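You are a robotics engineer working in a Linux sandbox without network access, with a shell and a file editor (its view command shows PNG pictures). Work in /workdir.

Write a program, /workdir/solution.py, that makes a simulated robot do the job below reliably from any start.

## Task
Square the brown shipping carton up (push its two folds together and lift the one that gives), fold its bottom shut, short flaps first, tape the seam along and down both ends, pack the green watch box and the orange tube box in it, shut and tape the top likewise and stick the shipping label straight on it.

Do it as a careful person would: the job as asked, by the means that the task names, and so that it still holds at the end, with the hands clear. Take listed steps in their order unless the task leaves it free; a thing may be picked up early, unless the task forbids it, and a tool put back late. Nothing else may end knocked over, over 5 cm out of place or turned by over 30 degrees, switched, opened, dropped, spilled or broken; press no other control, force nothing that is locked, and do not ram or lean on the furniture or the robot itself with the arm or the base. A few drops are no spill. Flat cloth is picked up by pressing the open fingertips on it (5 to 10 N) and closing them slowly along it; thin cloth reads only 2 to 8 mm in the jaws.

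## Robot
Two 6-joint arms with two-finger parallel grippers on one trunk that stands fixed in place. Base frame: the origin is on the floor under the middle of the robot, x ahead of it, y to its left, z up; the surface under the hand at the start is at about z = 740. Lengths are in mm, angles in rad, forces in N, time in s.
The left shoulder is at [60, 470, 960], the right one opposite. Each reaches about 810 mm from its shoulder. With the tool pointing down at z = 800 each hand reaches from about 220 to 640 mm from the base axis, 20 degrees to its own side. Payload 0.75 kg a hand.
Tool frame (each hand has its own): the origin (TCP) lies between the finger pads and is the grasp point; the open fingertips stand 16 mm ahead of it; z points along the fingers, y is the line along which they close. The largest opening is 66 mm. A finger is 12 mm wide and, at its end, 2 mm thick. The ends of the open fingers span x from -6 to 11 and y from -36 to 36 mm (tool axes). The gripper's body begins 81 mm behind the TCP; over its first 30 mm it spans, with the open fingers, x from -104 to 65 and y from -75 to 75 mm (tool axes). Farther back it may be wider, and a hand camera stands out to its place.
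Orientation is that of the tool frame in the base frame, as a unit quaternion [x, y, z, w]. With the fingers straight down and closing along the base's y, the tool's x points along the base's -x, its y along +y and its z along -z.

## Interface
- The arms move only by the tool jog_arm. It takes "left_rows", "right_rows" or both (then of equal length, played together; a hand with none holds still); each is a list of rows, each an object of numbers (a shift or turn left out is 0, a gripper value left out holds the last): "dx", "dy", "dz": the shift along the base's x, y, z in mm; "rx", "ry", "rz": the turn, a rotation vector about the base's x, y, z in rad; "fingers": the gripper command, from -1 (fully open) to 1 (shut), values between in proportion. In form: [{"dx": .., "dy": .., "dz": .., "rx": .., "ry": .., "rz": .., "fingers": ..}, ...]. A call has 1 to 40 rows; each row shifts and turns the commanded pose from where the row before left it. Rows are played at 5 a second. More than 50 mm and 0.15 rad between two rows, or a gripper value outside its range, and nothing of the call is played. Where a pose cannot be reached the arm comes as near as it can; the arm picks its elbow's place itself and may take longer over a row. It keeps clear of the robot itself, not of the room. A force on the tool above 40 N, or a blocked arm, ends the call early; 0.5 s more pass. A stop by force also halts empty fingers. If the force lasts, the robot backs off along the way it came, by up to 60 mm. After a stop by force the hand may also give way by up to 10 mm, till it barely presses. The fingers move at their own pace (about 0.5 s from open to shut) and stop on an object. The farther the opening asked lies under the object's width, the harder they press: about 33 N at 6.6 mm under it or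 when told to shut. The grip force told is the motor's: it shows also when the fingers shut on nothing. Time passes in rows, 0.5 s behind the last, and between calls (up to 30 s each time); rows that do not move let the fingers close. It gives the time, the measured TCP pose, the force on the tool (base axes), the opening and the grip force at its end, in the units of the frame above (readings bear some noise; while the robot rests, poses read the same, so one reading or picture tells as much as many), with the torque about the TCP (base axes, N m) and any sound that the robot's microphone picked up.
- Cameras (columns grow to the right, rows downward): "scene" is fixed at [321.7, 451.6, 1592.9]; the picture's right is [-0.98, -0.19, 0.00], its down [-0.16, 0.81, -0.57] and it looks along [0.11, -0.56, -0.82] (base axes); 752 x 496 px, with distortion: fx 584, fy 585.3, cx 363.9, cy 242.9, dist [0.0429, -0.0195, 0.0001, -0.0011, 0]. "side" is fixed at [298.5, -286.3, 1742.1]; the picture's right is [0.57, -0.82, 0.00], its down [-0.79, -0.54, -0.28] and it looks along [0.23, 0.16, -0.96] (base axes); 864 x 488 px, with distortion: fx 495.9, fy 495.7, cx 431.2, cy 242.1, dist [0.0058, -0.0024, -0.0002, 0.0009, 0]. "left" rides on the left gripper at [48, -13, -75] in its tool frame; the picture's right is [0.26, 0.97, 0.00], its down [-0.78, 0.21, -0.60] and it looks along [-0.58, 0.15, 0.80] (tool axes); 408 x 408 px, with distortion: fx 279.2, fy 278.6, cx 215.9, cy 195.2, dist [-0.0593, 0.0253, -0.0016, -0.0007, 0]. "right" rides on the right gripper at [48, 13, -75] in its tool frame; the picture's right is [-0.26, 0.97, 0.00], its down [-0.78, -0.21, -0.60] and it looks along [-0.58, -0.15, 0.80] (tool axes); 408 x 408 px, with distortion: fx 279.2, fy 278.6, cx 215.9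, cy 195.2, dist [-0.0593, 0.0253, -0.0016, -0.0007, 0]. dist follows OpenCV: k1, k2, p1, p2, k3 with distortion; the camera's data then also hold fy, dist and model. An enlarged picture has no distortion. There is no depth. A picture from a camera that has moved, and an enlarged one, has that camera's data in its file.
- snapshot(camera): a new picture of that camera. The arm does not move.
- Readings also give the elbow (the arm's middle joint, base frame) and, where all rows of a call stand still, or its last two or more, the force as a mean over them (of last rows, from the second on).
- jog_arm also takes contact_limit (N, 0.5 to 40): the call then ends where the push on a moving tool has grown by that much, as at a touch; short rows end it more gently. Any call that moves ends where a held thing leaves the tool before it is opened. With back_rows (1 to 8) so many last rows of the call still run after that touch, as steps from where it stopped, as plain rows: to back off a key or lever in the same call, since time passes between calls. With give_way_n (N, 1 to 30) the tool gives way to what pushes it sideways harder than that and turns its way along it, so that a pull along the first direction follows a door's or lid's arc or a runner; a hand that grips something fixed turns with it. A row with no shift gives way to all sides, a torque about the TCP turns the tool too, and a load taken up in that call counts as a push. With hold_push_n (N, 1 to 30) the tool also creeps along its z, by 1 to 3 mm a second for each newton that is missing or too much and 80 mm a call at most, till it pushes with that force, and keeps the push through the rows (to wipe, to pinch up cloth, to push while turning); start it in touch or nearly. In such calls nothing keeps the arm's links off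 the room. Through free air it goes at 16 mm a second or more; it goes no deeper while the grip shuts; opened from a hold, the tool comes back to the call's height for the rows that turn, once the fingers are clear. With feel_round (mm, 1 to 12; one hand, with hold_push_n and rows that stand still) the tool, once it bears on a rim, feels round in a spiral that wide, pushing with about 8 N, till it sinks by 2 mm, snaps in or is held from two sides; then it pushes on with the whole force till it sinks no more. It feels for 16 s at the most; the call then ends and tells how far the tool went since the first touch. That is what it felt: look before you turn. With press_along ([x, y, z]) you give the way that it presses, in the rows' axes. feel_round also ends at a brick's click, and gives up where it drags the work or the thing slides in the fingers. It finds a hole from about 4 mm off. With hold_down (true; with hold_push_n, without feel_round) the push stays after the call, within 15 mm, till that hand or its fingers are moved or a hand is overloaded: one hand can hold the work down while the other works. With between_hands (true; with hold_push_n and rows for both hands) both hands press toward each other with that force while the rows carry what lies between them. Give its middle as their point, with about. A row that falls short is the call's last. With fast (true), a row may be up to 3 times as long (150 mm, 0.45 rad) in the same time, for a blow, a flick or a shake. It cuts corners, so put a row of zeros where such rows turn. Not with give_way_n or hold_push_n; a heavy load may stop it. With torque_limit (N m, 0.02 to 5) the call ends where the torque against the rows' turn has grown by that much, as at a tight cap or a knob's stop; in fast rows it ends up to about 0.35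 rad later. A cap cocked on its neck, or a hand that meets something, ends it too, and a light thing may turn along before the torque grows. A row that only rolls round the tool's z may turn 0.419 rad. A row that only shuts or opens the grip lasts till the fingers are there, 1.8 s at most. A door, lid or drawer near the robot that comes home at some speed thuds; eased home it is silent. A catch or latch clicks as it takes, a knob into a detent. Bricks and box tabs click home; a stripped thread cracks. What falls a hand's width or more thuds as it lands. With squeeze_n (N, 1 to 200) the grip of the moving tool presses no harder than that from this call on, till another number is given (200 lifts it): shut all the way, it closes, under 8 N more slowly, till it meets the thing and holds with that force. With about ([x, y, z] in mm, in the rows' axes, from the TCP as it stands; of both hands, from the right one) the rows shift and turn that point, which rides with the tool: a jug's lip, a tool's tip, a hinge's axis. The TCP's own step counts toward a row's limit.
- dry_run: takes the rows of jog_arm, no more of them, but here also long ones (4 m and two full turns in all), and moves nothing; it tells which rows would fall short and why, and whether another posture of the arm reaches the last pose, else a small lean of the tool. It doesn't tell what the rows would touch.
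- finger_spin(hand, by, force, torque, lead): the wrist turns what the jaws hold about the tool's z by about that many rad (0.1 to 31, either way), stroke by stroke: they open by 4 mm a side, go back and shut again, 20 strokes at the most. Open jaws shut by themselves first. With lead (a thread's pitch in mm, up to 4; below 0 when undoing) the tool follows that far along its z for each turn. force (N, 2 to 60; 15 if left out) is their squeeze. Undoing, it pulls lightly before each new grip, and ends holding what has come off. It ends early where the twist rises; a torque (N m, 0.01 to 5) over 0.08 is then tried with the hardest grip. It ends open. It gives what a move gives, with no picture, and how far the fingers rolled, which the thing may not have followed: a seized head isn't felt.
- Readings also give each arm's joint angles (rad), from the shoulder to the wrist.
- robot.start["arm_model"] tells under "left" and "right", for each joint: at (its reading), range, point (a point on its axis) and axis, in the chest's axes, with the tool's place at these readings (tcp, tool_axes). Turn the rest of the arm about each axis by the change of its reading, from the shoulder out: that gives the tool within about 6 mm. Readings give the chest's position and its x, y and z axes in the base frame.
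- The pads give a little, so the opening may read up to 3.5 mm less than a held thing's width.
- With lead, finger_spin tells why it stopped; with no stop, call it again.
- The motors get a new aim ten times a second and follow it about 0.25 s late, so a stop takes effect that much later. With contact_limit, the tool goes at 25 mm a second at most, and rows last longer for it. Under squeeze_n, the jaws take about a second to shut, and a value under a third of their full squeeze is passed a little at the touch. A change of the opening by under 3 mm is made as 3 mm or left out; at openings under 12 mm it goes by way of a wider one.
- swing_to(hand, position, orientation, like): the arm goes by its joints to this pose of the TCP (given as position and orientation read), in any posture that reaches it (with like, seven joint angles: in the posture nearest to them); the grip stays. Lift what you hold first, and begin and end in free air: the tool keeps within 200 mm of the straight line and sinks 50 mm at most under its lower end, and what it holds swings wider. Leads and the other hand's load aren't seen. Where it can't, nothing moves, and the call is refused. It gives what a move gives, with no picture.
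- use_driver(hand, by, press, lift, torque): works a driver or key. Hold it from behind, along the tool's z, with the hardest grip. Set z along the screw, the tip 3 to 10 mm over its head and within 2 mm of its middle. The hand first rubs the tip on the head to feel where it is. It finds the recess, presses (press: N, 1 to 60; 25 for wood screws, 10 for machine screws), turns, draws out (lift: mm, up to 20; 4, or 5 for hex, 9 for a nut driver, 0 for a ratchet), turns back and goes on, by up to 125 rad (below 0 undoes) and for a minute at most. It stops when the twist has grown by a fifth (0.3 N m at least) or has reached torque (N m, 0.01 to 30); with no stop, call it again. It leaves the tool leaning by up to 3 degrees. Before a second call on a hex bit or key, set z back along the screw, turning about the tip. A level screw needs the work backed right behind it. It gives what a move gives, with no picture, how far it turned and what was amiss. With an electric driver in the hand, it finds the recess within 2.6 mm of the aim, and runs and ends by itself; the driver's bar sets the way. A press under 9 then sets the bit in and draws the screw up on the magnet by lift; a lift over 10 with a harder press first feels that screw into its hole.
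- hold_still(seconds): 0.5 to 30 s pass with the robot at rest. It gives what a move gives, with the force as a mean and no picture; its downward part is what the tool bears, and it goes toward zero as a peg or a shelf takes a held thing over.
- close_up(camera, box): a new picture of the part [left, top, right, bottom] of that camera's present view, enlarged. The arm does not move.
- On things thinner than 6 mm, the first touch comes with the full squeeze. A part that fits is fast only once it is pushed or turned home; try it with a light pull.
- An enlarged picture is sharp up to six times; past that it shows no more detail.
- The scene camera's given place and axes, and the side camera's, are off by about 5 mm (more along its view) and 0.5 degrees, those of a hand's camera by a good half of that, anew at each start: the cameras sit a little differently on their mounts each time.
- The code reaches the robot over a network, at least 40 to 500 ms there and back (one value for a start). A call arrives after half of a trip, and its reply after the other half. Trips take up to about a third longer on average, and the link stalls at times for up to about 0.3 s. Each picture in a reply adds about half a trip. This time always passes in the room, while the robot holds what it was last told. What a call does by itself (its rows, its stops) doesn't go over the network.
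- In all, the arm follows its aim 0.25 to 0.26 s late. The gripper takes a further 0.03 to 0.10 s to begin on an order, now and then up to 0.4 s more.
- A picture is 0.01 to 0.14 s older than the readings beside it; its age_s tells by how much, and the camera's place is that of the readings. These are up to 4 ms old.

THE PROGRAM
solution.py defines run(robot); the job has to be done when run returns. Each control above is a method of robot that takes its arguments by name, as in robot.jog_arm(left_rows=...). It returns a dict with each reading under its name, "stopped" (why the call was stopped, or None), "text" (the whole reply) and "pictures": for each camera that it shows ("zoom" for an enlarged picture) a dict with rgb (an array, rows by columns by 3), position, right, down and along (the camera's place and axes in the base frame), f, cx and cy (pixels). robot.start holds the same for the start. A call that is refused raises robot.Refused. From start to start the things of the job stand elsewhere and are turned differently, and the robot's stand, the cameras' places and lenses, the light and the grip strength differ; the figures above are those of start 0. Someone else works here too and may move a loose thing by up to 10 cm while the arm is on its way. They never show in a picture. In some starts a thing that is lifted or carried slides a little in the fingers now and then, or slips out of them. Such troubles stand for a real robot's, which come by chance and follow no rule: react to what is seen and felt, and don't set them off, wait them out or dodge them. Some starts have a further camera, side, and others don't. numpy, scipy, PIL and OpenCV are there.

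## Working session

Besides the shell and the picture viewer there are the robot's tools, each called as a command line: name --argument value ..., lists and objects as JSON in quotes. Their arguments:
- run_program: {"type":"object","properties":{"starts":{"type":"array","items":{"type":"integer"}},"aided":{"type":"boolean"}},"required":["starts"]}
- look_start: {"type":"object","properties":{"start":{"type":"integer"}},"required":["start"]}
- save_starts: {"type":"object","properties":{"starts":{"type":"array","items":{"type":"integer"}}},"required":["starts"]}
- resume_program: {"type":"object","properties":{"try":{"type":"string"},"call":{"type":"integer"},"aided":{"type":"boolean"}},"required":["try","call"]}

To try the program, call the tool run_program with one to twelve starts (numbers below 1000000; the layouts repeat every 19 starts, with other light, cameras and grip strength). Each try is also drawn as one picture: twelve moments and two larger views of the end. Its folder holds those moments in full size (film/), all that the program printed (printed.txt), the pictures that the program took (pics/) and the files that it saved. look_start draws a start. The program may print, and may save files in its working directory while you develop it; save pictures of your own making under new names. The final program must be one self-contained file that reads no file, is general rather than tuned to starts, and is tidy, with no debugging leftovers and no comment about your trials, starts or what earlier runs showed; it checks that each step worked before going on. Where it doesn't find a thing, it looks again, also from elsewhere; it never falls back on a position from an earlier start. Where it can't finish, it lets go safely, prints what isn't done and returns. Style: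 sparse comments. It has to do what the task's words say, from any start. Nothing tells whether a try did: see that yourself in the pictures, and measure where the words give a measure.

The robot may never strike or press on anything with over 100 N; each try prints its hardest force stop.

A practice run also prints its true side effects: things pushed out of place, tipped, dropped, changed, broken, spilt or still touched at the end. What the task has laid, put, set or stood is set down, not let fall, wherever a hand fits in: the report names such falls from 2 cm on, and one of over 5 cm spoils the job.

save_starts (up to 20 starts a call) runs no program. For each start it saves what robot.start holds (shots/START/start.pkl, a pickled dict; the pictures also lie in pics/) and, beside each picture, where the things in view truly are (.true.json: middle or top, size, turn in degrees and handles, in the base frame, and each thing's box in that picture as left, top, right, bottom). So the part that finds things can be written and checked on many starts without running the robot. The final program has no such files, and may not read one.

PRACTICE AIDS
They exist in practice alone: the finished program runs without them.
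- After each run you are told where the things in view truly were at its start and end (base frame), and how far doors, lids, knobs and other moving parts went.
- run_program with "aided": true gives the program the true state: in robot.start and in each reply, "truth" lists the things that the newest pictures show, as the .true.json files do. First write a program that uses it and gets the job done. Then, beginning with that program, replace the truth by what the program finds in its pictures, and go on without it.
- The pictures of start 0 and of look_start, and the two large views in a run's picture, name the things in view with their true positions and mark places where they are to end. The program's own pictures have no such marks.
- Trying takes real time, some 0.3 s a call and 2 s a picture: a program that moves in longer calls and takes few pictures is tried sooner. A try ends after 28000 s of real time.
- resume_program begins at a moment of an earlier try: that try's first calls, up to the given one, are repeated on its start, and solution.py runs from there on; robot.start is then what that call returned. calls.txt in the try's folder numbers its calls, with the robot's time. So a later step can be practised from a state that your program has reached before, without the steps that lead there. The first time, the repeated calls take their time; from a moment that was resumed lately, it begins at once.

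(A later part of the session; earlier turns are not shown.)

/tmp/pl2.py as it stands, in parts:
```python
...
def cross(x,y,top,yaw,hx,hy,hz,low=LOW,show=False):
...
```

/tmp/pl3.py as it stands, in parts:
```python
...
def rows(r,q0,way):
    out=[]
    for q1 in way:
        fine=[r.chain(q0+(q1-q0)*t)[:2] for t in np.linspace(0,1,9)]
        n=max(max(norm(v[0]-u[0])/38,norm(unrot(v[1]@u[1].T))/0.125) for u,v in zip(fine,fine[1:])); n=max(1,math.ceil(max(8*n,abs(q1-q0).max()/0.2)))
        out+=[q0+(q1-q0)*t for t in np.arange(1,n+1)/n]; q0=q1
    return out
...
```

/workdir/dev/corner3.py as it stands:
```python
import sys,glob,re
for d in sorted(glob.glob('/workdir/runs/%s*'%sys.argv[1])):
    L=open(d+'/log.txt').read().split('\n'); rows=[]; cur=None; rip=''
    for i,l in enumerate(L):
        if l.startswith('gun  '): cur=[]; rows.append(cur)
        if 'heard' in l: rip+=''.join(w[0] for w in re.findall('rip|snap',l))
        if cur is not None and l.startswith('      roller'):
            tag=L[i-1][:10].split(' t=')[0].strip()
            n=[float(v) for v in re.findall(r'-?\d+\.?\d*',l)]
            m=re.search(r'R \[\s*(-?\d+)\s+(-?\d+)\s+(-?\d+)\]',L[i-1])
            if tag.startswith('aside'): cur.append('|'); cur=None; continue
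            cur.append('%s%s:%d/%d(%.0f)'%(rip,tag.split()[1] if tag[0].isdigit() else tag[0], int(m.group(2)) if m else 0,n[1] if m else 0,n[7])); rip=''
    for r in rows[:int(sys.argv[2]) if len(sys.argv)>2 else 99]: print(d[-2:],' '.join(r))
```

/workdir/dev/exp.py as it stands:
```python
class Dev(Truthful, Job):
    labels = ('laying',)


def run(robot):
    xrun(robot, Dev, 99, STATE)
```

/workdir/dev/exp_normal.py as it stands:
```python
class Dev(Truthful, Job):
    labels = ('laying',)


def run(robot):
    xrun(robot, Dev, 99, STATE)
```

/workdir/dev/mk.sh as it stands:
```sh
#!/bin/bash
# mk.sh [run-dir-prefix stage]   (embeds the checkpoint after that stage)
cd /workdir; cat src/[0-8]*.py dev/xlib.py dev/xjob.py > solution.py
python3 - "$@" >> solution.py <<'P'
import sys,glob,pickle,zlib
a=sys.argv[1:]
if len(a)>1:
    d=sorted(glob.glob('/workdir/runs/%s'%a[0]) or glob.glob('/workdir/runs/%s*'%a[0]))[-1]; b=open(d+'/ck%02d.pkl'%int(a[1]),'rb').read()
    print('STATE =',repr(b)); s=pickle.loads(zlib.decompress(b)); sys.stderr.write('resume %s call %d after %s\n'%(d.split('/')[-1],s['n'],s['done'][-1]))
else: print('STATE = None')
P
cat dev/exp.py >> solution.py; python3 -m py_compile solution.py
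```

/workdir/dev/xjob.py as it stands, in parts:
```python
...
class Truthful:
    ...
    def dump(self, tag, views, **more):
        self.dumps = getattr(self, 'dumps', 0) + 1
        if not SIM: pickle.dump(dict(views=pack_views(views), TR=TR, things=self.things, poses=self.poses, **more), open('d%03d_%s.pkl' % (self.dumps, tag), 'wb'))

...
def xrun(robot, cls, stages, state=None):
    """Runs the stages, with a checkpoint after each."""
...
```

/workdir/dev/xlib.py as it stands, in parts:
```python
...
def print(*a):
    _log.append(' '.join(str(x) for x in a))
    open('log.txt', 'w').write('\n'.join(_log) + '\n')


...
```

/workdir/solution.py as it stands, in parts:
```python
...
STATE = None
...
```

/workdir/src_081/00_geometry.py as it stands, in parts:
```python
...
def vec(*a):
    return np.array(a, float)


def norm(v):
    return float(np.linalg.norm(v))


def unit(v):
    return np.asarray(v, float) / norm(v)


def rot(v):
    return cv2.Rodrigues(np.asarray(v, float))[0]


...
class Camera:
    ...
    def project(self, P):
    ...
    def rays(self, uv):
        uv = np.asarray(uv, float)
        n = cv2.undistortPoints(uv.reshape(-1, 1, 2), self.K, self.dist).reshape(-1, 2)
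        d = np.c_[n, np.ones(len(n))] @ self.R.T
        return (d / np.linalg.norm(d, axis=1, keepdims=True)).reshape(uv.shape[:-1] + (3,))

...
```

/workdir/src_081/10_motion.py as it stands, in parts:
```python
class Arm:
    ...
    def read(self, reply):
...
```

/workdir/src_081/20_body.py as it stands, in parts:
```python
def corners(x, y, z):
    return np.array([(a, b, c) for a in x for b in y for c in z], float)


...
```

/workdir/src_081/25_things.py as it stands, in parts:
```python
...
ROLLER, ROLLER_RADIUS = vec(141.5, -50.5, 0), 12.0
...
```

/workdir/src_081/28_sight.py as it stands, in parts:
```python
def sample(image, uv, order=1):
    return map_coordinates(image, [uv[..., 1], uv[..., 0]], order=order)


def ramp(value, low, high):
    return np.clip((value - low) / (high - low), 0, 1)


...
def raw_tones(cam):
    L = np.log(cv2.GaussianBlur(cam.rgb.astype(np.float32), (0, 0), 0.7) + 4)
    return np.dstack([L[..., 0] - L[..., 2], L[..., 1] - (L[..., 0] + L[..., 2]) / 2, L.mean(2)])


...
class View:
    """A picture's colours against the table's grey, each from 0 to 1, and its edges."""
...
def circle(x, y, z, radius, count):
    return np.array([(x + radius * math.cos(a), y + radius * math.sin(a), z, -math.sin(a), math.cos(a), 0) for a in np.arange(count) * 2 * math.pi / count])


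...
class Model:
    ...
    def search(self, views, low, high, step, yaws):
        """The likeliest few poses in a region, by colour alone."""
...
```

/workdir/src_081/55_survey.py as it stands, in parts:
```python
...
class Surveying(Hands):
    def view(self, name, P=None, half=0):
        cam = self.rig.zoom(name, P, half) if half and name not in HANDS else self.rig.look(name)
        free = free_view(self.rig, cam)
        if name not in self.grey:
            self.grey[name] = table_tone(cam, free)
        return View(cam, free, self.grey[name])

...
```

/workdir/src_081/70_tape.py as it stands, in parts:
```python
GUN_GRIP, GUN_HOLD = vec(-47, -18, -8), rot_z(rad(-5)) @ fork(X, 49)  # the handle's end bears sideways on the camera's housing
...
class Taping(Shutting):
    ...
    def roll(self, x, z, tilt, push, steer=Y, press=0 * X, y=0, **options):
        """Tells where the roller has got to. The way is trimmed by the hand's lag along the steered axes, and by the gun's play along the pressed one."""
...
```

```bash
cd /workdir; cat src/28_sight.py; grep -n -i -A4 "^GUN\|^ROLLER" src/2*.py
```

```text
def sample(image, uv, order=1):
    return map_coordinates(image, [uv[..., 1], uv[..., 0]], order=order)


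def ramp(value, low, high):
    return np.clip((value - low) / (high - low), 0, 1)


def on_table(pose, P):
    """Points of a thing that lies at pose (x, y, yaw); pose may be a stack of poses."""
    pose, P = np.asarray(pose, float), np.asarray(P, float)
    x, y, yaw = np.moveaxis(pose, -1, 0)[(..., *[None] * (P.ndim - 1))]
    c, s = np.cos(yaw), np.sin(yaw)
    return np.stack([x + c * P[..., 0] - s * P[..., 1], y + s * P[..., 0] + c * P[..., 1], TABLE + P[..., 2] + 0 * x], -1)


def raw_tones(cam):
    L = np.log(cv2.GaussianBlur(cam.rgb.astype(np.float32), (0, 0), 0.7) + 4)
    return np.dstack([L[..., 0] - L[..., 2], L[..., 1] - (L[..., 0] + L[..., 2]) / 2, L.mean(2)])


def table_tone(cam, free):
    uv = cam.project(corners(range(300, 620, 6), range(-600, 300, 6), (TABLE,)))
    u, v = uv[sample(free, uv, 0) > 0].round().astype(int).T
    tones = raw_tones(cam)[v, u] if len(u) > 150 else raw_tones(cam)[free > 0]
    return np.median(tones[tones[:, 0] < np.percentile(tones[:, 0], 15) + 0.15], 0)


class View:
    """A picture's colours against the table's grey, each from 0 to 1, and its edges."""

    def __init__(self, cam, free, grey):
        self.cam, self.free, self.grey = cam, free, grey
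        self.tones = tones = (raw_tones(cam) - grey).astype(np.float32)
        warm, green, light = np.moveaxis(tones, 2, 0)
        lit, pale = ramp(light, -2.2, -1.6), ramp(warm, 0.36, 0.24) * ramp(green, 0.2, 0.1)
        self.colours = {'brown': ramp(warm, 0.24, 0.4) * ramp(green, -0.2, -0.1) * ramp(green, 0.4, 0.3) * lit,
                        'orange': ramp(warm + 0.75 * np.minimum(light + 0.4, 0), 0.64, 0.76) * ramp(green, -0.25, -0.15) * lit,
                        'red': ramp(warm, 0.6, 0.9) * ramp(green, -0.2, -0.3) * lit,
                        'green': ramp(green - 0.25 * warm, 0.15, 0.3) * lit,
                        'white': ramp(light, -0.1, 0.25) * pale,
                        'dark': ramp(light, -0.15, -0.45) * pale}
        self.colours['card'] = self.colours['brown'] * (1 - self.colours['orange'])
        for name in GOODS:  # white letters break these colours up
            self.colours[name] = cv2.morphologyEx(self.colours[name], cv2.MORPH_CLOSE, np.ones((9, 9)))
        gx, gy = (cv2.Sobel(tones * np.float32([1.5, 2.5, 1]), -1, *d, scale=1 / 8) for d in ((1, 0), (0, 1)))
        self.tensor = [(a * b).sum(2) for a, b in ((gx, gx), (gx, gy), (gy, gy))]

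    def without(self, parts):
        view = copy.copy(self)
        view.free = self.free * ~paint(self.cam, parts, 2)
        return view

    def likeness(self, weights):
        return (weights.get('else', 0) + sum(w * self.colours[name] for name, w in weights.items() if name != 'else')) * self.free

    def contrast(self, P, along):
        """How clear an edge runs through each point, from 0 to 1, and whether the point shows."""
        uv = self.cam.project(P)
        t = self.cam.project(P + along) - uv
        xx, xy, yy = (sample(image, uv) for image in self.tensor)
        square = (t ** 2).sum(-1) + 1e-9
        across = (xx * t[..., 1] ** 2 - 2 * xy * t[..., 0] * t[..., 1] + yy * t[..., 0] ** 2) / square
        strength = np.sqrt(np.maximum(0, across - 2 * (xx + yy - across)))
        return strength / (strength + 0.06), sample(self.free, uv, 0)


def lines(ends, step=7):
    """Points along these lines, and their directions."""
    rows = [np.r_[p, unit(np.subtract(b, a))] for a, b in ends for p in np.linspace(a, b, int(math.dist(a, b) / step) + 2)[1:-1]]
    return np.array(rows)


def block_edges(parts, step=7):
    first, second = np.array([(i, i | k) for k in (1, 2, 4) for i in range(8) if not i & k]).T
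    A, D = parts[:, first].reshape(-1, 3), (parts[:, second] - parts[:, first]).reshape(-1, 3)
    length = np.linalg.norm(D, axis=1)
    count = np.where(length > 10, np.ceil(length / step), 0).astype(int)
    i = np.repeat(np.arange(len(A)), count)
    t = (np.arange(len(i)) - (np.cumsum(count) - count)[i] + 0.5) / count[i]
    return np.c_[A[i] + t[:, None] * D[i], D[i] / length[i, None]]


def circle(x, y, z, radius, count):
    return np.array([(x + radius * math.cos(a), y + radius * math.sin(a), z, -math.sin(a), math.cos(a), 0) for a in np.arange(count) * 2 * math.pi / count])


def hidden(eye, P, parts):
    """Which points lie behind these blocks."""
    axes = parts[:, 8:]
    spans = axes @ parts[:, :8].transpose(0, 2, 1)
    start, run = np.einsum('kij,nj->nki', axes, P), np.einsum('kij,nj->nki', axes, eye - P) + 1e-9
    t = np.stack([(spans.min(2) + 0.6 - start) / run, (spans.max(2) - 0.6 - start) / run])
    return (np.maximum(t.min(0).max(2), 0) < t.max(0).min(2)).any(1)


def poses_round(pose, step, turn, n, turns=None):
    turns = n if turns is None else turns
    return pose + corners(*[np.arange(-k, k + 1) * d for k, d in ((n, step), (n, step), (turns, turn))])


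class Model:
    """A thing's look. patches: (points, weights of the colours there); edges: points and directions; body: blocks that hide its edges."""

    def __init__(self, patches, edges, body=solids()):
        self.patches, self.edges, self.body = patches, edges, body
        self.radius = np.linalg.norm(edges[:, :2], axis=1).max()

    def colour_score(self, views, poses, thin=1):
        total = 0
        for P, weights in self.patches:
            P = P[::thin]
            for view in views:
                image = view.likeness(weights)
                total += np.concatenate([sample(image, view.cam.project(on_table(some, P)), int(thin == 1)).mean(1)
                                         for some in np.array_split(poses, len(poses) // 4000 + 1)])
        return total

    def resemblance(self, views, pose):
        """The share of the best possible colour score that the thing reaches, where it shows."""
        best = sum((max(0, *[w for name, w in weights.items() if name != 'else']) + weights.get('else', 0))
                   * sample(view.free, view.cam.project(on_table(pose, P)), 0).mean() for P, weights in self.patches for view in views)
        return self.colour_score(views, pose[None])[0] / max(best, 0.05)

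    def edge_score(self, views, poses):
        """The edges' clearness, summed over the views, and how much of them shows."""
        total, shown = 0, 0
        for view in views:
            middle = poses[len(poses) // 2]
            E = self.edges[~hidden(rot_z(-middle[2]) @ (view.cam.pos - on_table(middle, 0 * Z)), self.edges[:, :3], self.body)]
            P = on_table(poses, E[:, :3])
            clear, free = view.contrast(P, on_table(poses, E[:, :3] + E[:, 3:]) - P)
            total, shown = total + ((clear - 0.15) * free).mean(1), shown + free.mean(1)
        return total, shown

    def search(self, views, low, high, step, yaws):
        """The likeliest few poses in a region, by colour alone."""
        poses = corners(np.arange(low[0], high[0], step), np.arange(low[1], high[1], step), yaws)
        score, found = self.colour_score(views, poses, 3), []
        for _ in range(4):
            found.append(poses[score.argmax()])
            score[np.linalg.norm((poses - found[-1]) * (1, 1, self.radius), axis=1) < 3 * step] = -9
        return found

    def fit(self, views, guesses, reach=12.0):
        """The best pose near the guesses, the clearness of its edges there and how much of them shows."""
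        fits = []
        for pose in guesses:
            step = reach / 3
            while step > 0.2:
                poses = poses_round(pose, step, step / self.radius, 3 if step > 1.2 else 1)
                edges, shown = self.edge_score(views, poses) if step < 5 else (0, 0)
                score = self.colour_score(views, poses) + 2 * edges
                pose, step = poses[score.argmax()], step / 2
            fits.append((score.max(), pose, edges[score.argmax()] / max(shown[score.argmax()], 0.01), shown[score.argmax()]))
        return max(fits, key=lambda fit: fit[0])[1:]


def grid(x, y, z, step):
    return corners(*[np.linspace(a, b, max(2, round((b - a) / step) + 1)) for a, b in (x, y)], (z,))


def ring(x, y, z, step=20):
    P = corners(x, y, (z,))[[0, 1, 3, 2, 0]]
    return lines(zip(P, P[1:]), step)


def box_model(name, floor=BOARD[2]):
    """Its top is printed: half in its colour, half in white."""
    (x, y, _), top = GOODS[name] / 2, floor + GOODS[name][2]
    body = block((floor + top) / 2 * Z, np.eye(3), GOODS[name])
    return Model([(grid((3 - x, x - 3), (5, y - 2), top, 5), {name: 1.9, 'else': -0.4}),
                  (grid((3 - x, x - 3), (2 - y, -2), top, 7), {'white': 0.4, name: -0.4, 'brown': -0.5, 'dark': -0.3, 'else': 0.1}),
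                  (ring((-x - 28, x + 28), (-y - 28, y + 28), (floor + top) / 2)[:, :3], {name: -1})], block_edges(body, 5), body)


def leaflet_model():
    (low, a), (high, b), half = (-96, 0), (80, 265), 210
    face = np.array([(low + t * (high - low), y, t * b) for t in np.linspace(0.04, 0.8, 5) for y in np.linspace(6 - half, half - 6, 12)])
    beside = np.vstack([face[::12] - 22 * Y, face[11::12] + 22 * Y, face[:12] * (1, 1, 0) - 25 * X])
    rim = [(high, half, b), (low, half, a), (low, -half, a), (high, -half, b)]
    return Model([(face, {'white': 2, 'card': 0.8, 'else': -0.8}), (beside, {'white': -1})], lines(zip(rim, rim[1:]), 12))


def gun_model():
    handle, hub = solids(corners((-153, -27), (-27.5, -8), (13, 44))), (37, 9.5, 53.5)
    return Model([(circle(*hub, 24, 18)[:, :3], {'red': 2, 'else': -1}), (circle(*hub, 47, 18)[:, :3], {'orange': 1, 'else': -0.5}),
                  (grid((-148, -60), (-23, -12), 44, 8), {'red': 2, 'else': -1})],
                 np.vstack([circle(*hub, 54, 30), circle(*hub, 37, 20), block_edges(handle)]), handle)


def label_model(z=FEEDER[2]):
    """On its dark feeder, or higher up on the carton."""
    x, y = np.outer(LABEL / 2, (-1, 1))
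    round_it = (corners(range(-25, 80, 8), (-52, -45, 45, 52), (z,)), {'dark': 2, 'else': -1}) if z == FEEDER[2] else (ring(x * 1.15, y * 1.2, z)[:, :3], {'brown': 1, 'else': -0.5})
    return Model([(grid(x * 0.9, y * 0.9, z, 12), {'white': 1.5, 'else': -0.5}), round_it], ring(x, y, z, 5))


def board_model():
    x, y = np.outer(BOARD[:2] / 2, (-1, 1))
    return Model([(grid(x * 0.94, y * 0.94, BOARD[2], 20), {'card': 2, 'else': -1}), (ring(x * 1.1, y * 1.1, 0)[:, :3], {'card': -1})], ring(x, y, BOARD[2]))


def flat_model():
    E, N = flat_outline()
    return Model([(grid((-172, 172), (-118, 118), 9, 35), {'card': 2, 'else': -1}), (ring((-190, 190), (-139, 139), 5, 30)[:, :3], {'card': -1})],
                 np.c_[E, np.cross(N, Z)])


def inner_points(parts, step):
    parts = parts.copy()
    parts[:, :8] = 0.92 * parts[:, :8] + 0.08 * parts[:, :8].mean(1, keepdims=True)
    return block_edges(parts, step)[::2, :3]


def carton_model(box):
    body = box.but(p=(box.p[2] - TABLE) * Z, R=np.eye(3)).panels()
    return Model([(inner_points(body, 40), {'brown': 4, 'else': -3})], block_edges(body, 10), body)


def panel_score(views, box, which):
    """How well these panels of the carton agree with the pictures."""
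    body = box.panels()
    E, P, total = block_edges(body[which], 6), inner_points(body[which], 20), 0
    for view in views:
        clear, free = view.contrast(E[:, :3], E[:, 3:])
        uv = view.cam.project(P)
        total += ((clear - 0.17) * free * ~hidden(view.cam.pos, E[:, :3], body)).sum()
        total -= 2 * ((1 - sample(view.colours['brown'], uv)) * sample(view.free, uv, 0) * ~hidden(view.cam.pos, P, box.solid())).sum()
    return total


def tape_edge(views, box, sign):
    """For each view, how well an edge of the tape shows from point to point beside the seam."""
    for view in views:
        P = np.array([[box.at(x, sign * y, CARD) for x in range(-99, 100, 6)] for y in range(20, 29)])
        clear, free = view.contrast(P, box.R[:, 0])
        yield max((clear - 0.17) * free, key=np.sum)


def fit_carton(views, box, wide=False, bends=True):
    """The carton's place, skew and flap angles that fit best, the clearness of its edges and how much of them shows."""
    def place(box, guesses, reach):
        pose, clear, shown = carton_model(box).fit(views, guesses, reach)
        return box.moved(pose), clear, shown

    def bend(side, angles):
        def score(a):
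            tape = 2 * max(0, sum(c.sum() for c in tape_edge(views, box, 2 - side))) if a == 90 else 0
            return tape + panel_score(views, box.but(upper=np.where(np.arange(4) == side, a, box.upper)), [4 + side]) - min(25, 0.6 * abs(a - expected.upper[side]))
        box.upper[side] = max(angles, key=score)

    expected = box
    loose = bends and max(box.lower[LEFT], box.upper[LEFT]) < 80
    guesses = carton_model(box).search(views, box.p - 130, box.p + 130, 12, box.yaw + np.radians(np.arange(-40, 41, 8))) if wide else []
    box, clear, shown = max((place(box.but(skew=box.skew + d), [box.pose] + guesses, 27) for d in ((0, -6, 6) if loose else (0,))), key=lambda fit: fit[1])
    if bends:
        for side in (LEFT, RIGHT):
            bend(side, [*range(-60, 61, 4)] + [90] * int(expected.upper[side] > 80))
        if box.upper[[LEFT, RIGHT]].max() < 80:
            for side in (FAR, NEAR):
                bend(side, range(-20, 141, 4))
        if loose:
            box.skew = max(box.skew + np.arange(-4, 5), key=lambda a: panel_score(views, box.but(skew=a), np.r_[0:4, 8:12]))
        box, clear, shown = place(box, [box.pose], 9)
    return box, clear, shown
src/25_things.py:67:ROLLER, ROLLER_RADIUS = vec(141.5, -50.5, 0), 12.0
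src/25_things.py:68:GUN = solids(corners((-153, -27), (-30, -6), (-18, 18)), corners((-20, 90), (-47, 63), (-29, 29)), corners((90, 153), (-62, -20), (-29, 27)))
src/25_things.py-69-
src/25_things.py-70-GOODS = {'green': vec(90, 55, 42), 'orange': vec(105, 38, 38)}
src/25_things.py-71-LABEL, FEEDER, BOARD = vec(114, 76), vec(118, 120, 75), vec(190, 160, 9)
src/25_things.py-72-
```

```bash
cd /workdir; cat > dev/exp_cam.py <<'P'
class Dev(Truthful, Job):
    def note(self, tag=''):
        super().note(tag)
        if self.right.weight[0] and (tag in ('gun', 'ready', 'aside') or tag[0].isdigit()):
            views = [self.view('right')] + ([self.view('left'), self.view('scene', self.right.point, 200), self.view('side', self.right.point, 200)] if tag in ('ready', 'aside') else [])
            self.dump('held', views, hand=self.right.pose, tag2=tag, carton=self.carton.__dict__)
        if tag == 'aside':
            raise SystemExit


def run(robot):
    try:
        xrun(robot, Dev, 99, STATE)
    except SystemExit:
        pass
P
cp dev/exp_cam.py dev/exp.py; dev/mk.sh 082_start76 3; cp dev/exp_normal.py dev/exp.py; sed -n 60,100p dev/xlib.py
```

```text
def ang(n):
    return TR['carton ' + n]['now']


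QNEAR = vec(0.6, 0.4, 1.3, 0, 1.2, 0)


def angs():
    return ' '.join('%s=%.0f' % (''.join(w[0] for w in n.split()[1:]), t['now']) for n, t in sorted(TR.items()) if 'now' in t and (abs(t['now']) > 0.5 and 'back wall' not in n))



NAMES = {'green': 'green watch box', 'orange': 'orange tube box', 'gun': 'red tape gun', 'label': 'shipping label', 'board': 'order board', 'leaflet': 'carton leaflet'}


def true_pose(name):
    try:
        if name == 'flat': return true_flat()
        t = TR[NAMES[name]]
        return vec(*t['centre'][:2], rad(t['yaw'] + 90 * (name in ('label', 'board', 'leaflet'))))
    except KeyError:
        return None


def pack_views(views):
    return [dict(cam={k: v for k, v in v.cam.__dict__.items() if k not in ('rgb', 'given')}, png=cv2.imencode('.jpg', v.cam.rgb[..., ::-1], [1, 96])[1], free=np.packbits(v.free > 0), grey=v.grey) for v in views]resume 082_start76 call 234 after fold the near short flap of the bottom
```

resume_program --try "082_start76" --call 234 --aided true

```text
start 76: the program ran to its end; ended at 549 s after 102 calls; force stops 0; side effects: post carton front bottom is still touched; post gun is still touched; picture: runs/083_start76/film.png
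truly, at the start (base frame, mm): brown shipping carton middle [430.0, -148.0, 742.0], turned -90.0 degrees; green watch box middle [455.0, 100.0, 770.0], turned -77.0 degrees; brown shipping carton inside top [383.0, -148.0, 818.0], turned -90.0 degrees; orange tube box middle [483.0, 223.0, 768.0], turned 162.0 degrees; shipping label middle [604.0, 140.0, 815.0], turned -90.0 degrees; brown shipping carton front bottom flap middle [339.0, -148.0, 742.0], turned to 0.0 degrees (shut 90.0, open 0.0); brown shipping carton left bottom flap middle [343.0, -118.0, 748.0], turned to 0.0 degrees (shut 90.0, open 0.0); brown shipping carton left wall middle [430.0, -118.0, 748.0], turned to 2.0 degrees (shut 90.0, open 0.0); brown shipping carton back bottom flap middle [340.0, -298.0, 751.0], turned to 0.0 degrees (shut 90.0, open 0.0); brown shipping carton back wall middle [431.0, -298.0, 751.0], turned to 178.0 degrees (shut 90.0, open 0.0); brown shipping carton right bottom flap middle [344.0, -328.0, 744.0], turned to -0.0 degrees (shut 90.0, open 0.0); brown shipping carton right wall middle [431.0, -328.0, 744.0], turned to 2.0 degrees (shut 90.0, open 0.0); order board middle [420.0, 170.0, 744.0], turned -90.0 degrees; brown shipping carton left top flap middle [517.0, -117.0, 748.0], turned to 0.0 degrees (shut 90.0, open 0.0); brown shipping carton front top flap middle [522.0, -147.0, 742.0], turned to 0.0 degrees (shut 90.0, open 0.0); brown shipping carton back top flap middle [523.0, -297.0, 751.0], turned to 0.0 degrees (shut 90.0, open 0.0)
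truly, at the end (base frame, mm): brown shipping carton middle [395.0, -22.0, 869.0], turned -178.0 degrees; green watch box middle [455.0, 100.0, 770.0], turned -77.0 degrees; brown shipping carton inside top [397.0, -99.0, 916.0], turned -178.0 degrees; orange tube box middle [483.0, 223.0, 768.0], turned 162.0 degrees; shipping label middle [604.0, 140.0, 815.0], turned -90.0 degrees; brown shipping carton front bottom flap middle [396.0, -60.0, 922.0], turned to 90.4 degrees (shut 90.0, open 0.0); red tape gun middle [463.0, -105.0, 1086.0], turned -14.0 degrees; brown shipping carton left bottom flap middle [463.0, -95.0, 917.0], turned to 91.2 degrees (shut 90.0, open 0.0); brown shipping carton right bottom flap middle [326.0, -102.0, 916.0], turned to 93.2 degrees (shut 90.0, open 0.0); brown shipping carton back bottom flap middle [393.0, -138.0, 922.0], turned to 90.4 degrees (shut 90.0, open 0.0); brown shipping carton left wall middle [502.0, -96.0, 869.0], turned to 87.9 degrees (shut 90.0, open 0.0); brown shipping carton right wall middle [288.0, -102.0, 869.0], turned to 87.9 degrees (shut 90.0, open 0.0); brown shipping carton back wall middle [394.0, -176.0, 869.0], turned to 92.1 degrees (shut 90.0, open 0.0); brown shipping carton front top flap middle [395.0, -22.0, 778.0], turned to 0.1 degrees (shut 90.0, open 0.0); brown shipping carton left top flap middle [502.0, -96.0, 782.0], turned to 0.0 degrees (shut 90.0, open 0.0); brown shipping carton right top flap middle [288.0, -102.0, 782.0], turned to 0.1 degrees (shut 90.0, open 0.0)
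truly, parts that move: brown shipping carton front bottom flap turns from 90 (shut) to 0 (open) degrees: 0 at the start, -10 to 90.4 on the way, 90.4 at the end; brown shipping carton left bottom flap turns from 90 (shut) to 0 (open) degrees: 0 at the start, 0 to 166.7 on the way, 91.2 at the end; brown shipping carton left wall turns from 90 (shut) to 0 (open) degrees: 2 at the start, 2 to 134.2 on the way, 87.9 at the end; brown shipping carton back bottom flap turns from 90 (shut) to 0 (open) degrees: 0 at the start, -74.9 to 90.5 on the way, 90.4 at the end; brown shipping carton back wall turns from 90 (shut) to 0 (open) degrees: 178 at the start, 45.8 to 178 on the way, 92.1 at the end; brown shipping carton right bottom flap turns from 90 (shut) to 0 (open) degrees: -0 at the start, -0 to 167.5 on the way, 93.2 at the end; brown shipping carton right wall turns from 90 (shut) to 0 (open) degrees: 2 at the start, 2 to 134.2 on the way, 87.9 at the end; brown shipping carton left top flap turns from 90 (shut) to 0 (open) degrees: 0 at the start, 0 to 0 on the way, 0 at the end
```

```bash
cd /workdir; python3 dev/corner3.py 083; ls runs/083*/ | grep held | tr '\n' ' '
```

```text
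76 g:0/0(0) r:-3/-3(0) -52:-4/-3(1) -52:-4/-3(1) r-36:-4/-6(0) r-20:-2/-6(-1) -5:-2/-9(-2) 6:-8/-13(-1) 16:1/-11(-3) 11:-1/-12(-2) 11:-1/-17(-4) |
d037_held.pkl d038_held.pkl d039_held.pkl d040_held.pkl d041_held.pkl d042_held.pkl d043_held.pkl d044_held.pkl d045_held.pkl d046_held.pkl d047_held.pkl d048_held.pkl 
```

```bash
cd /workdir; cat > dev/held.py <<'P'
import pickle,glob,sys,cv2,numpy as np
src=''.join(open(f).read() for f in sorted(glob.glob('/workdir/src/[0-8]*.py'))); exec(src)
def load(f):
    d=pickle.load(open(f,'rb')); views=[]
    for v in d['views']:
        cam=Camera.__new__(Camera); cam.__dict__.update(v['cam']); cam.rgb=np.ascontiguousarray(cv2.imdecode(v['png'],1)[...,::-1])
        free=np.unpackbits(v['free'])[:cam.rgb.shape[0]*cam.rgb.shape[1]].reshape(cam.rgb.shape[:2]).astype(np.float32)
        views.append(View(cam,free,v['grey']))
    d['views']=views; return d
if __name__=='__main__':
    ds=[load(f) for f in sorted(glob.glob('/workdir/runs/%s*/d*_held.pkl'%sys.argv[1]))]
    ims=[]
    for d in (ds[0],ds[1],ds[-1]):
        for v in d['views']:
            im=v.cam.rgb.copy(); p,R=d['hand']; G=R@GUN_HOLD.T
            for z in (-24.5,24.5):
                for r in (54,37):
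                    for u in v.cam.project((circle(37,9.5,z,r,30)[:,:3]-GUN_GRIP)@G.T+p): cv2.circle(im,tuple(np.clip(u,-999,999).astype(int).tolist()),1,(0,255,0) if z>0 else (0,255,255),-1)
            ims.append(cv2.resize(im,(408,408)))
    while len(ims)%3: ims.append(0*ims[0])
    cv2.imwrite('/workdir/v/a.png',np.vstack([np.hstack(ims[i:i+3]) for i in range(0,len(ims),3)])[...,::-1])
P
python3 dev/held.py 083
```

```text
(no output)
```

View /workdir/v/a.png

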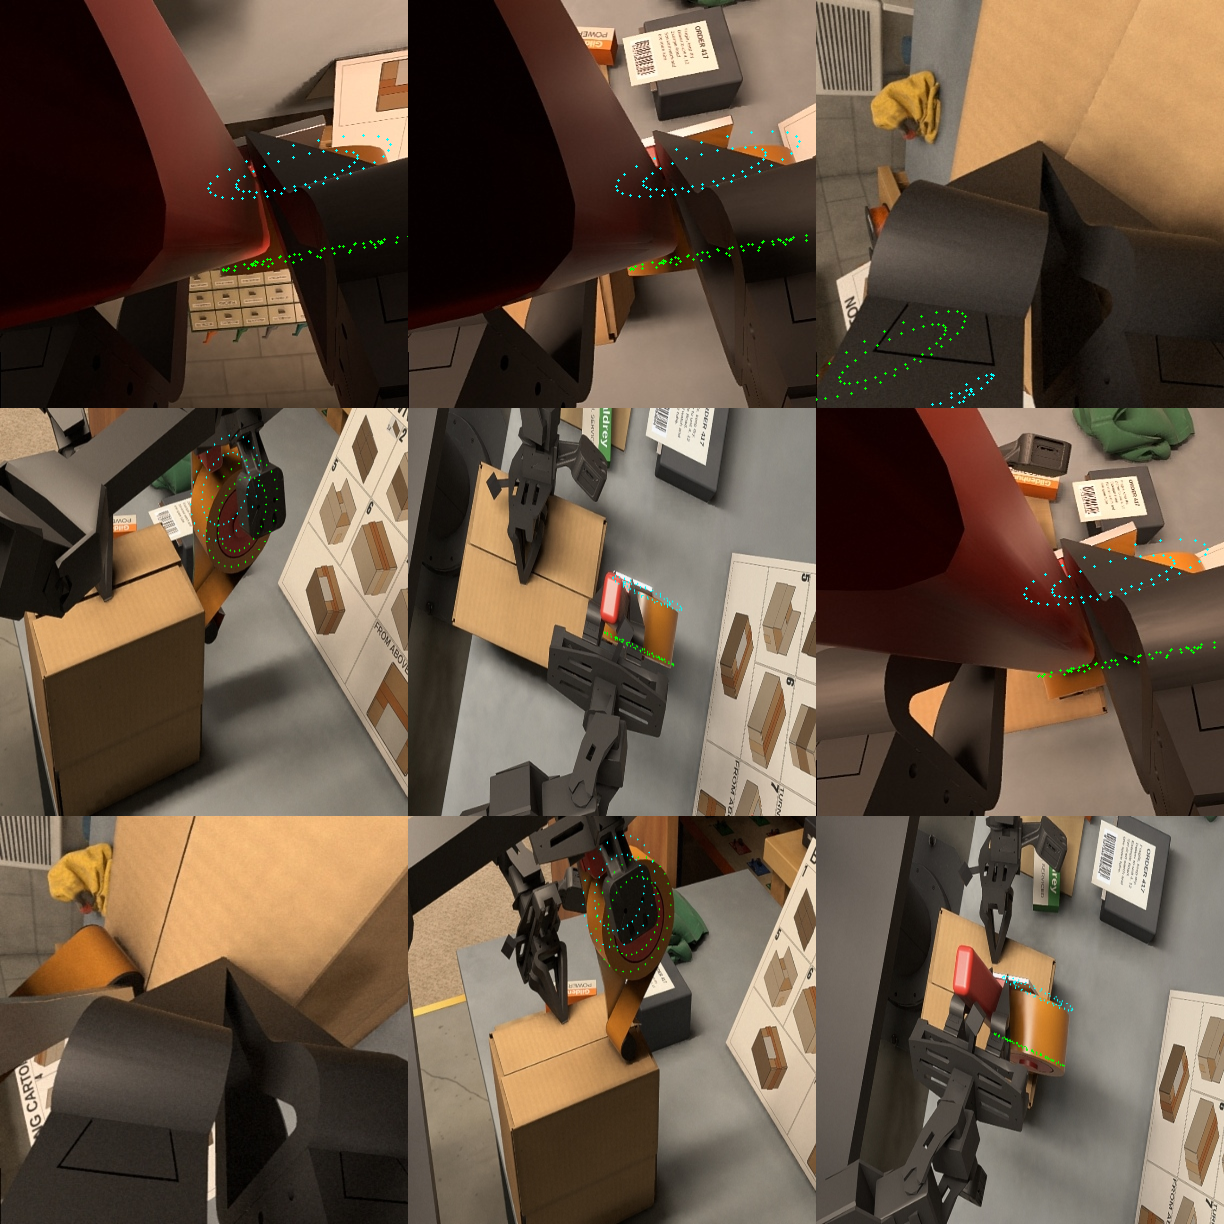

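```bash
cd /workdir; cat > dev/corner5.py <<'P'
import sys,glob,re
for d in sorted(sum((glob.glob('/workdir/runs/%s*'%a) for a in sys.argv[1:]),[])):
    try: L=open(d+'/log.txt').read().split('\n')
    except: continue
    cur=None; rows=[]
    for i,l in enumerate(L):
        if l.startswith('gun  '): cur={}; rows.append(cur)
        if cur is not None and l.startswith('      roller'):
            t=L[i-1][:10].split(' t=')[0].split(); n=[float(v) for v in re.findall(r'-?\d+\.?\d*',l)]
            k=t[0] if not t[0][-1].isdigit() else 'w' if t[1]=='-5' else 't' if t[1]=='11' and int(t[0])>80 else 'm' if t[1]=='11' and -40<int(t[0])<0 else None
            op=float(re.search(r'op \S+ (\S+)',L[i-1]).group(1))
            if k and k not in cur: cur[k]=(n[5],n[7],op,n[1])
    print(d[14:17],d[-2:],' | '.join(' '.join('%d'%-r[k][0] for k in ('gun','ready','w','t','aside','m') if k in r)+' op%.1f'%r['w'][2] for r in rows[:3] if 'w' in r))
P
python3 dev/corner5.py 061 074 075 082
```

```text
061 39 -2 -4 0 4 4 -2 op21.7 | -4 2 7 7 6 2 op21.7
061 40 -1 -3 2 8 6 8 op22.7 | -3 -3 5 7 7 5 op22.3
061 41 -1 -1 0 2 1 0 op21.9 | 3 0 3 -3 -2 -1 op21.6
061 43 -7 -9 -2 4 3 0 op22.7 | -5 12 14 6 5 5 op23.2
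061 44 
061 46 6 8 10 8 7 12 op21.8 | 4 7 7 7 6 4 op21.8
061 48 
061 49 -8 -6 3 5 4 3 op22.2 | -3 6 7 7 7 5 op21.9 | -6 -5 4 5 3 0 op22.2
061 50 -3 -4 2 1 0 -2 op22.4 | 5 2 2 0 0 -3 op22.0 | 4 1 4 7 5 4 op22.2
061 52 
061 54 2 3 6 6 4 2 op21.9 | -3 -3 5 7 6 5 op21.9
061 55 -4 11 12 11 9 9 op23.1
074 57 7 7 7 5 0 -3 op23.6 | 6 5 7 4 3 2 op23.2 | 8 9 10 4 3 3 op23.4
074 58 5 2 2 2 0 -6 op22.6 | -1 -1 -2 -2 -3 -6 op22.3 | 3 1 2 -2 -1 -3 op22.6
074 59 2 0 3 4 op23.0
074 60 0 1 5 op23.1 | 2 0 2 op23.2 | 2 1 2 -3 -2 0 op23.1
074 61 0 -2 -1 -1 -21 -24 op22.9
074 62 1 -1 -1 -1 -2 -5 op22.6 | 0 -2 -3 -2 -6 -8 op22.4 | -1 -4 -5 -1 -11 -14 op22.6
074 63 6 9 12 11 -1 -5 op22.4 | 4 5 4 5 -12 -12 op22.8
074 64 
074 65 1 1 5 0 -20 -8 op23.0 | 1 1 0 4 0 12 op23.0 | 1 3 5 2 1 4 op23.2
074 66 0 -2 -2 -2 -16 -22 op22.6 | 0 -3 -1 0 -15 -22 op22.6 | 1 -3 -3 -3 -13 -19 op22.6
074 67 2 1 2 4 -4 -6 op22.6 | -2 -2 -2 0 -22 -29 op22.6 | 1 -1 -2 0 -23 -33 op22.6
074 68 -3 -6 0 -4 op22.8
075 57 1 5 8 7 4 1 op23.2
075 58 5 4 3 7 7 5 op22.9 | 2 0 -1 0 0 -2 op22.4 | 1 2 1 -3 -2 -4 op22.4
075 59 0 -1 2 5 5 4 op23.0 | -2 -1 1 3 1 1 op22.9 | -2 -2 -3 -1 -2 -2 op22.6
075 61 3 -1 1 5 5 4 op22.9 | 3 -5 -3 -1 -2 0 op22.6
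075 62 2 -3 -3 2 0 -3 op22.6 | 2 -1 1 -1 -2 -2 op22.6
075 64 2 13 14 15 15 11 op22.9 | -3 -3 0 1 -3 -4 op22.9 | -2 -2 -1 2 -4 -2 op22.7
075 65 2 0 5 3 0 -2 op23.0 | -1 1 2 2 -2 -1 op23.0 | 0 2 3 1 1 1 op23.0
075 67 -2 -3 -2 -2 -3 -3 op22.6 | -1 -3 -1 -2 -4 -4 op22.6 | 1 0 0 -2 -3 -4 op22.6
082 76 0 -1 -2 -10 -17 -86 op23.5 | -1 -1 -2 -10 -17 -88 op23.2 | 1 2 -2 -11 -17 -88 op23.2
082 77 3 7 11 5 0 -1 op23.3 | 2 2 4 2 0 -3 op22.9
082 78 0 2 3 5 2 3 op23.4 | 3 3 6 4 4 2 op23.8
082 79 3 1 4 5 7 6 op22.8 | 3 2 5 5 4 2 op22.8
082 80 3 2 4 3 6 5 op22.6
082 81 2 1 4 6 6 7 op22.8 | 3 4 4 4 2 0 op22.8
082 82 3 11 13 7 4 3 op22.8 | 1 -2 -2 -3 -4 -5 op22.5
082 83 4 3 6 7 8 8 op23.0 | 4 3 6 2 -1 1 op23.0
082 84 -1 1 3 1 1 1 op22.9 | -4 -5 1 3 -4 -2 op22.9
082 85 9 9 8 9 9 10 op23.5 | 8 5 6 9 8 9 op23.1 | 2 2 2 3 5 0 op23.0
```

```bash
cd /workdir; cat src/00_geometry.py | sed -n '/^class Camera/,$p'; cat > dev/swivel.py <<'P'
import sys; sys.argv=sys.argv[:]; exec(open('/workdir/dev/held.py').read().split("if __name__")[0])
def edge(cam):
    r,g,b=np.moveaxis(cv2.GaussianBlur(cam.rgb.astype(np.float32),(0,0),1.5),2,0)
    return (r+1)/(g+3)
ims=[]
for f in sorted(glob.glob('/workdir/runs/%s*/d*_held.pkl'%sys.argv[1])):
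    d=load(f); cam=d['views'][0].cam
    if len(ims)<2: print(cam.rgb[100,50],cam.rgb[280,50],cam.rgb[300,20],cam.rgb[380,30],cam.rgb[230,200])
    im=(255*(cam.rgb/255.)**0.5).astype(np.uint8); m=np.clip((edge(cam)-1)*100,0,255).astype(np.uint8)
    ims.append(cv2.resize(np.vstack([im[130:,:300],np.dstack([m]*3)[130:,:300]]),None,fx=0.66,fy=0.66))
cv2.imwrite('/workdir/v/a.png',np.vstack([np.hstack(ims[i:i+6]) for i in range(0,12,6)])[...,::-1])
P
python3 dev/swivel.py 083
```

```text
class Camera:
    def __init__(self, pic):
        self.rgb = pic.get('rgb')
        self.pos = np.array(pic['position'], float)
        u, _, v = np.linalg.svd(np.column_stack([pic['right'], pic['down'], pic['along']]))
        self.R = u @ v
        self.K = np.array([[pic['f'], 0, pic['cx']], [0, pic.get('fy', pic['f']), pic['cy']], [0, 0, 1.0]])
        self.dist = np.array(pic.get('dist', np.zeros(5)), float)

    def at(self, pos, R):
        c = Camera.__new__(Camera)
        c.__dict__.update(self.__dict__, pos=pos, R=R)
        return c

    def project(self, P):
        c = (np.asarray(P, float) - self.pos) @ self.R
        z = np.maximum(c[..., 2], 1e-3)
        x, y = np.clip(c[..., 0] / z, -3, 3), np.clip(c[..., 1] / z, -3, 3)
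        k1, k2, p1, p2, k3 = self.dist
        r2 = np.minimum(x * x + y * y, 1.5)
        s = 1 + r2 * (k1 + r2 * (k2 + r2 * k3))
        u = x * s + 2 * p1 * x * y + p2 * (r2 + 2 * x * x)
        v = y * s + p1 * (r2 + 2 * y * y) + 2 * p2 * x * y
        return np.stack([u * self.K[0, 0] + self.K[0, 2], v * self.K[1, 1] + self.K[1, 2]], -1)

    def rays(self, uv):
        uv = np.asarray(uv, float)
        n = cv2.undistortPoints(uv.reshape(-1, 1, 2), self.K, self.dist).reshape(-1, 2)
        d = np.c_[n, np.ones(len(n))] @ self.R.T
        return (d / np.linalg.norm(d, axis=1, keepdims=True)).reshape(uv.shape[:-1] + (3,))

    def on_level(self, uv, z):
        d = self.rays(uv)
        return self.pos + d * ((z - self.pos[2]) / d[..., 2])[..., None]

    def inside(self, uv, margin=0):
        h, w = self.rgb.shape[:2]
        return (uv.min(-1) >= margin) & (uv[..., 0] <= w - 1 - margin) & (uv[..., 1] <= h - 1 - margin)
[16  0  0] [14  0  0] [15  0  0] [21 16 12] [66 17 10]
[6 0 0] [5 0 0] [10  0  0] [81 65 52] [46 16  8]
```

View /workdir/v/a.png

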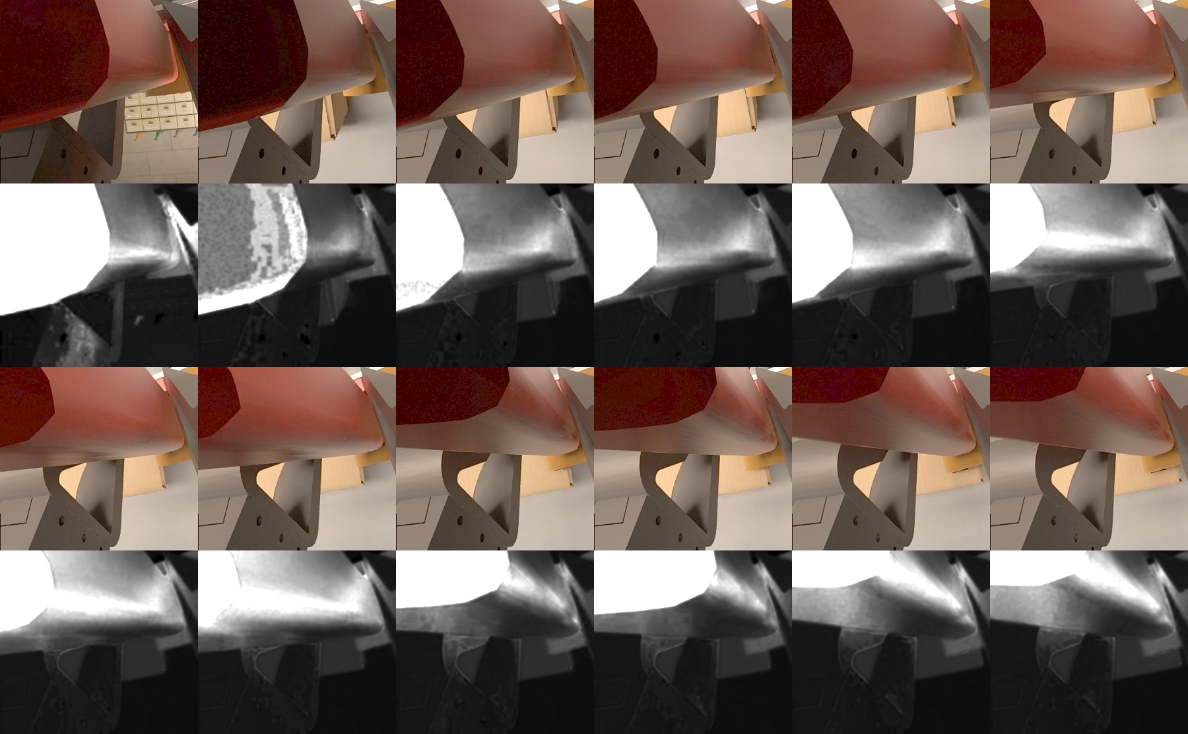

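```bash
cd /workdir; cat > dev/swivel.py <<'P'
import sys; exec(open('/workdir/dev/held.py').read().split("if __name__")[0])
def outline(cam):
    tones=cv2.GaussianBlur(raw_tones(cam),(0,0),1.2)
    step=np.roll(tones,2,0)-np.roll(tones,-2,0)
    strength=np.linalg.norm(step*(1,2,1),axis=2)
    score=(strength/(strength+0.12))
    red=ramp(-np.roll(tones[...,1],14,0),0.0,0.15)-ramp(-np.roll(tones[...,1],-14,0),0.0,0.15)
    ends=corners(range(130,400),range(215,300))
    u=np.linspace(5,225,45); t=(u-5)/220
    uv=np.stack(np.broadcast_arrays(u,ends[:,:1]*(1-t)+ends[:,1:]*t),-1)
    s=sample(score,uv).mean(1); r=sample(red,uv,0).mean(1); i=(s+0.3*r).argmax()
    return uv[i,[0,-1]],s[i],r[i]
ims=[]
for f in sorted(sum((glob.glob('/workdir/runs/%s*/d*_held.pkl'%a) for a in sys.argv[1:]),[])):
    d=load(f); cam=d['views'][0].cam; p,R=d['hand']; G=R@GUN_HOLD.T; t=d['TR']['red tape gun']; c0=vec(*t['centre'])
    turn=np.cross(unit(G@vec(-93.4,-17,0)),unit(vec(*t['handles'][0])-c0)); roller=c0+rot(turn)@G@ROLLER; off=(roller-p-G@(ROLLER-GUN_GRIP))@G
    ends,s,r=outline(cam); n=unit(np.cross(*cam.rays(ends)))@G; n*=np.sign(n[2]); c=(cam.pos-p)@G+GUN_GRIP
    z=lambda x,y=-18: c[2]-(n[0]*(x-c[0])+n[1]*(y-c[1]))/n[2]
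    print(d['tag2'].ljust(11),ends[:,1],'%.2f %.2f'%(s,r),'n',n.round(3),'z@-150 %.1f z@-47 %.1f z@141 %.1f'%(z(-150),z(-47),z(141)),'true off',off.round(1),np.degrees(turn@G).round(1))
    im=(255*(cam.rgb/255.)**0.5).astype(np.uint8); cv2.line(im,*[tuple(e.astype(int).tolist()) for e in ends],(0,255,0),1); ims.append(cv2.resize(im[130:,:300],None,fx=0.6,fy=0.6))
print(c)
while len(ims)%6: ims.append(0*ims[0])
cv2.imwrite('/workdir/v/a.png',np.vstack([np.hstack(ims[i:i+6]) for i in range(0,len(ims),6)])[...,::-1])
P
python3 dev/swivel.py 083
```

```text
Traceback (most recent call last):
  File "/workdir/dev/swivel.py", line 17, in <module>
    ends,s,r=outline(cam); n=unit(np.cross(*cam.rays(ends)))@G; n*=np.sign(n[2]); c=(cam.pos-p)@G+GUN_GRIP
             ~~~~~~~^^^^^
  File "/workdir/dev/swivel.py", line 8, in outline
    ends=corners(range(130,400),range(215,300))
TypeError: corners() missing 1 required positional argument: 'z'
```

```bash
cd /workdir; sed -i 's/ends=corners(range(130,400),range(215,300))/ends=corners(range(130,400),range(215,300),(0,))[:,:2]/' dev/swivel.py; python3 dev/swivel.py 083
```

```text
gun         [331. 266.] 0.86 0.69 n [0.003 0.121 0.993] z@-150 20.0 z@-47 19.7 z@141 19.1 true off [ 3.9 -2.1 -0.5] [-0.   0.2 -0.3]
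ready       [330. 267.] 0.85 0.73 n [-0.005  0.111  0.994] z@-150 20.2 z@-47 20.8 z@141 21.8 true off [ 2.7 -3.6  0.5] [-0.1  0.4 -0.3]
116 -52 80  [328. 265.] 0.80 0.70 n [0.002 0.11  0.994] z@-150 20.6 z@-47 20.4 z@141 20.1 true off [ 5.6  5.8 -1.3] [-0.2  0.9  2.5]
116 -52 80  [317. 264.] 0.81 0.76 n [-0.006  0.071  0.997] z@-150 19.8 z@-47 20.4 z@141 21.5 true off [ 5.2  7.6 -0.7] [-0.2  0.9  2.8]
116 -36 78  [318. 265.] 0.81 0.77 n [-0.01   0.07   0.997] z@-150 19.7 z@-47 20.7 z@141 22.6 true off [5.3 7.7 1.3] [-0.1  0.4  2.8]
116 -20 75  [294. 264.] 0.83 0.63 n [-0.031 -0.025  0.999] z@-150 17.5 z@-47 20.7 z@141 26.5 true off [4.7 9.7 4.7] [ 0.2 -0.9  3.3]
116 -5 72   [288. 264.] 0.85 0.59 n [-0.039 -0.053  0.998] z@-150 16.7 z@-47 20.7 z@141 28.0 true off [ 4.  11.9  6.6] [ 0.3 -1.5  4. ]
113 6 72    [286. 263.] 0.85 0.60 n [-0.032 -0.055  0.998] z@-150 17.3 z@-47 20.6 z@141 26.7 true off [ 4.4 14.4  3.5] [ 0.1 -0.5  4.7]
112 16 72   [252. 265.] 0.84 0.49 n [-0.08  -0.207  0.975] z@-150 13.2 z@-47 21.7 z@141 37.2 true off [ 3.5 -1.  11.5] [ 0.5 -3.  -0. ]
101 11 72   [255. 265.] 0.83 0.51 n [-0.077 -0.195  0.978] z@-150 13.7 z@-47 21.9 z@141 36.7 true off [ 3.1 -2.8 10.4] [ 0.5 -2.5 -0.5]
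70 11 72    [237. 265.] 0.82 0.54 n [-0.097 -0.269  0.958] z@-150 11.6 z@-47 22.1 z@141 41.1 true off [ 3.3  1.9 15.9] [ 0.8 -4.2  1. ]
aside       [236. 265.] 0.82 0.54 n [-0.097 -0.273  0.957] z@-150 11.8 z@-47 22.3 z@141 41.4 true off [ 2.5  0.2 15.3] [ 0.7 -4.1  0.4]
[-136.59407325    0.56705239   18.47884366]
```

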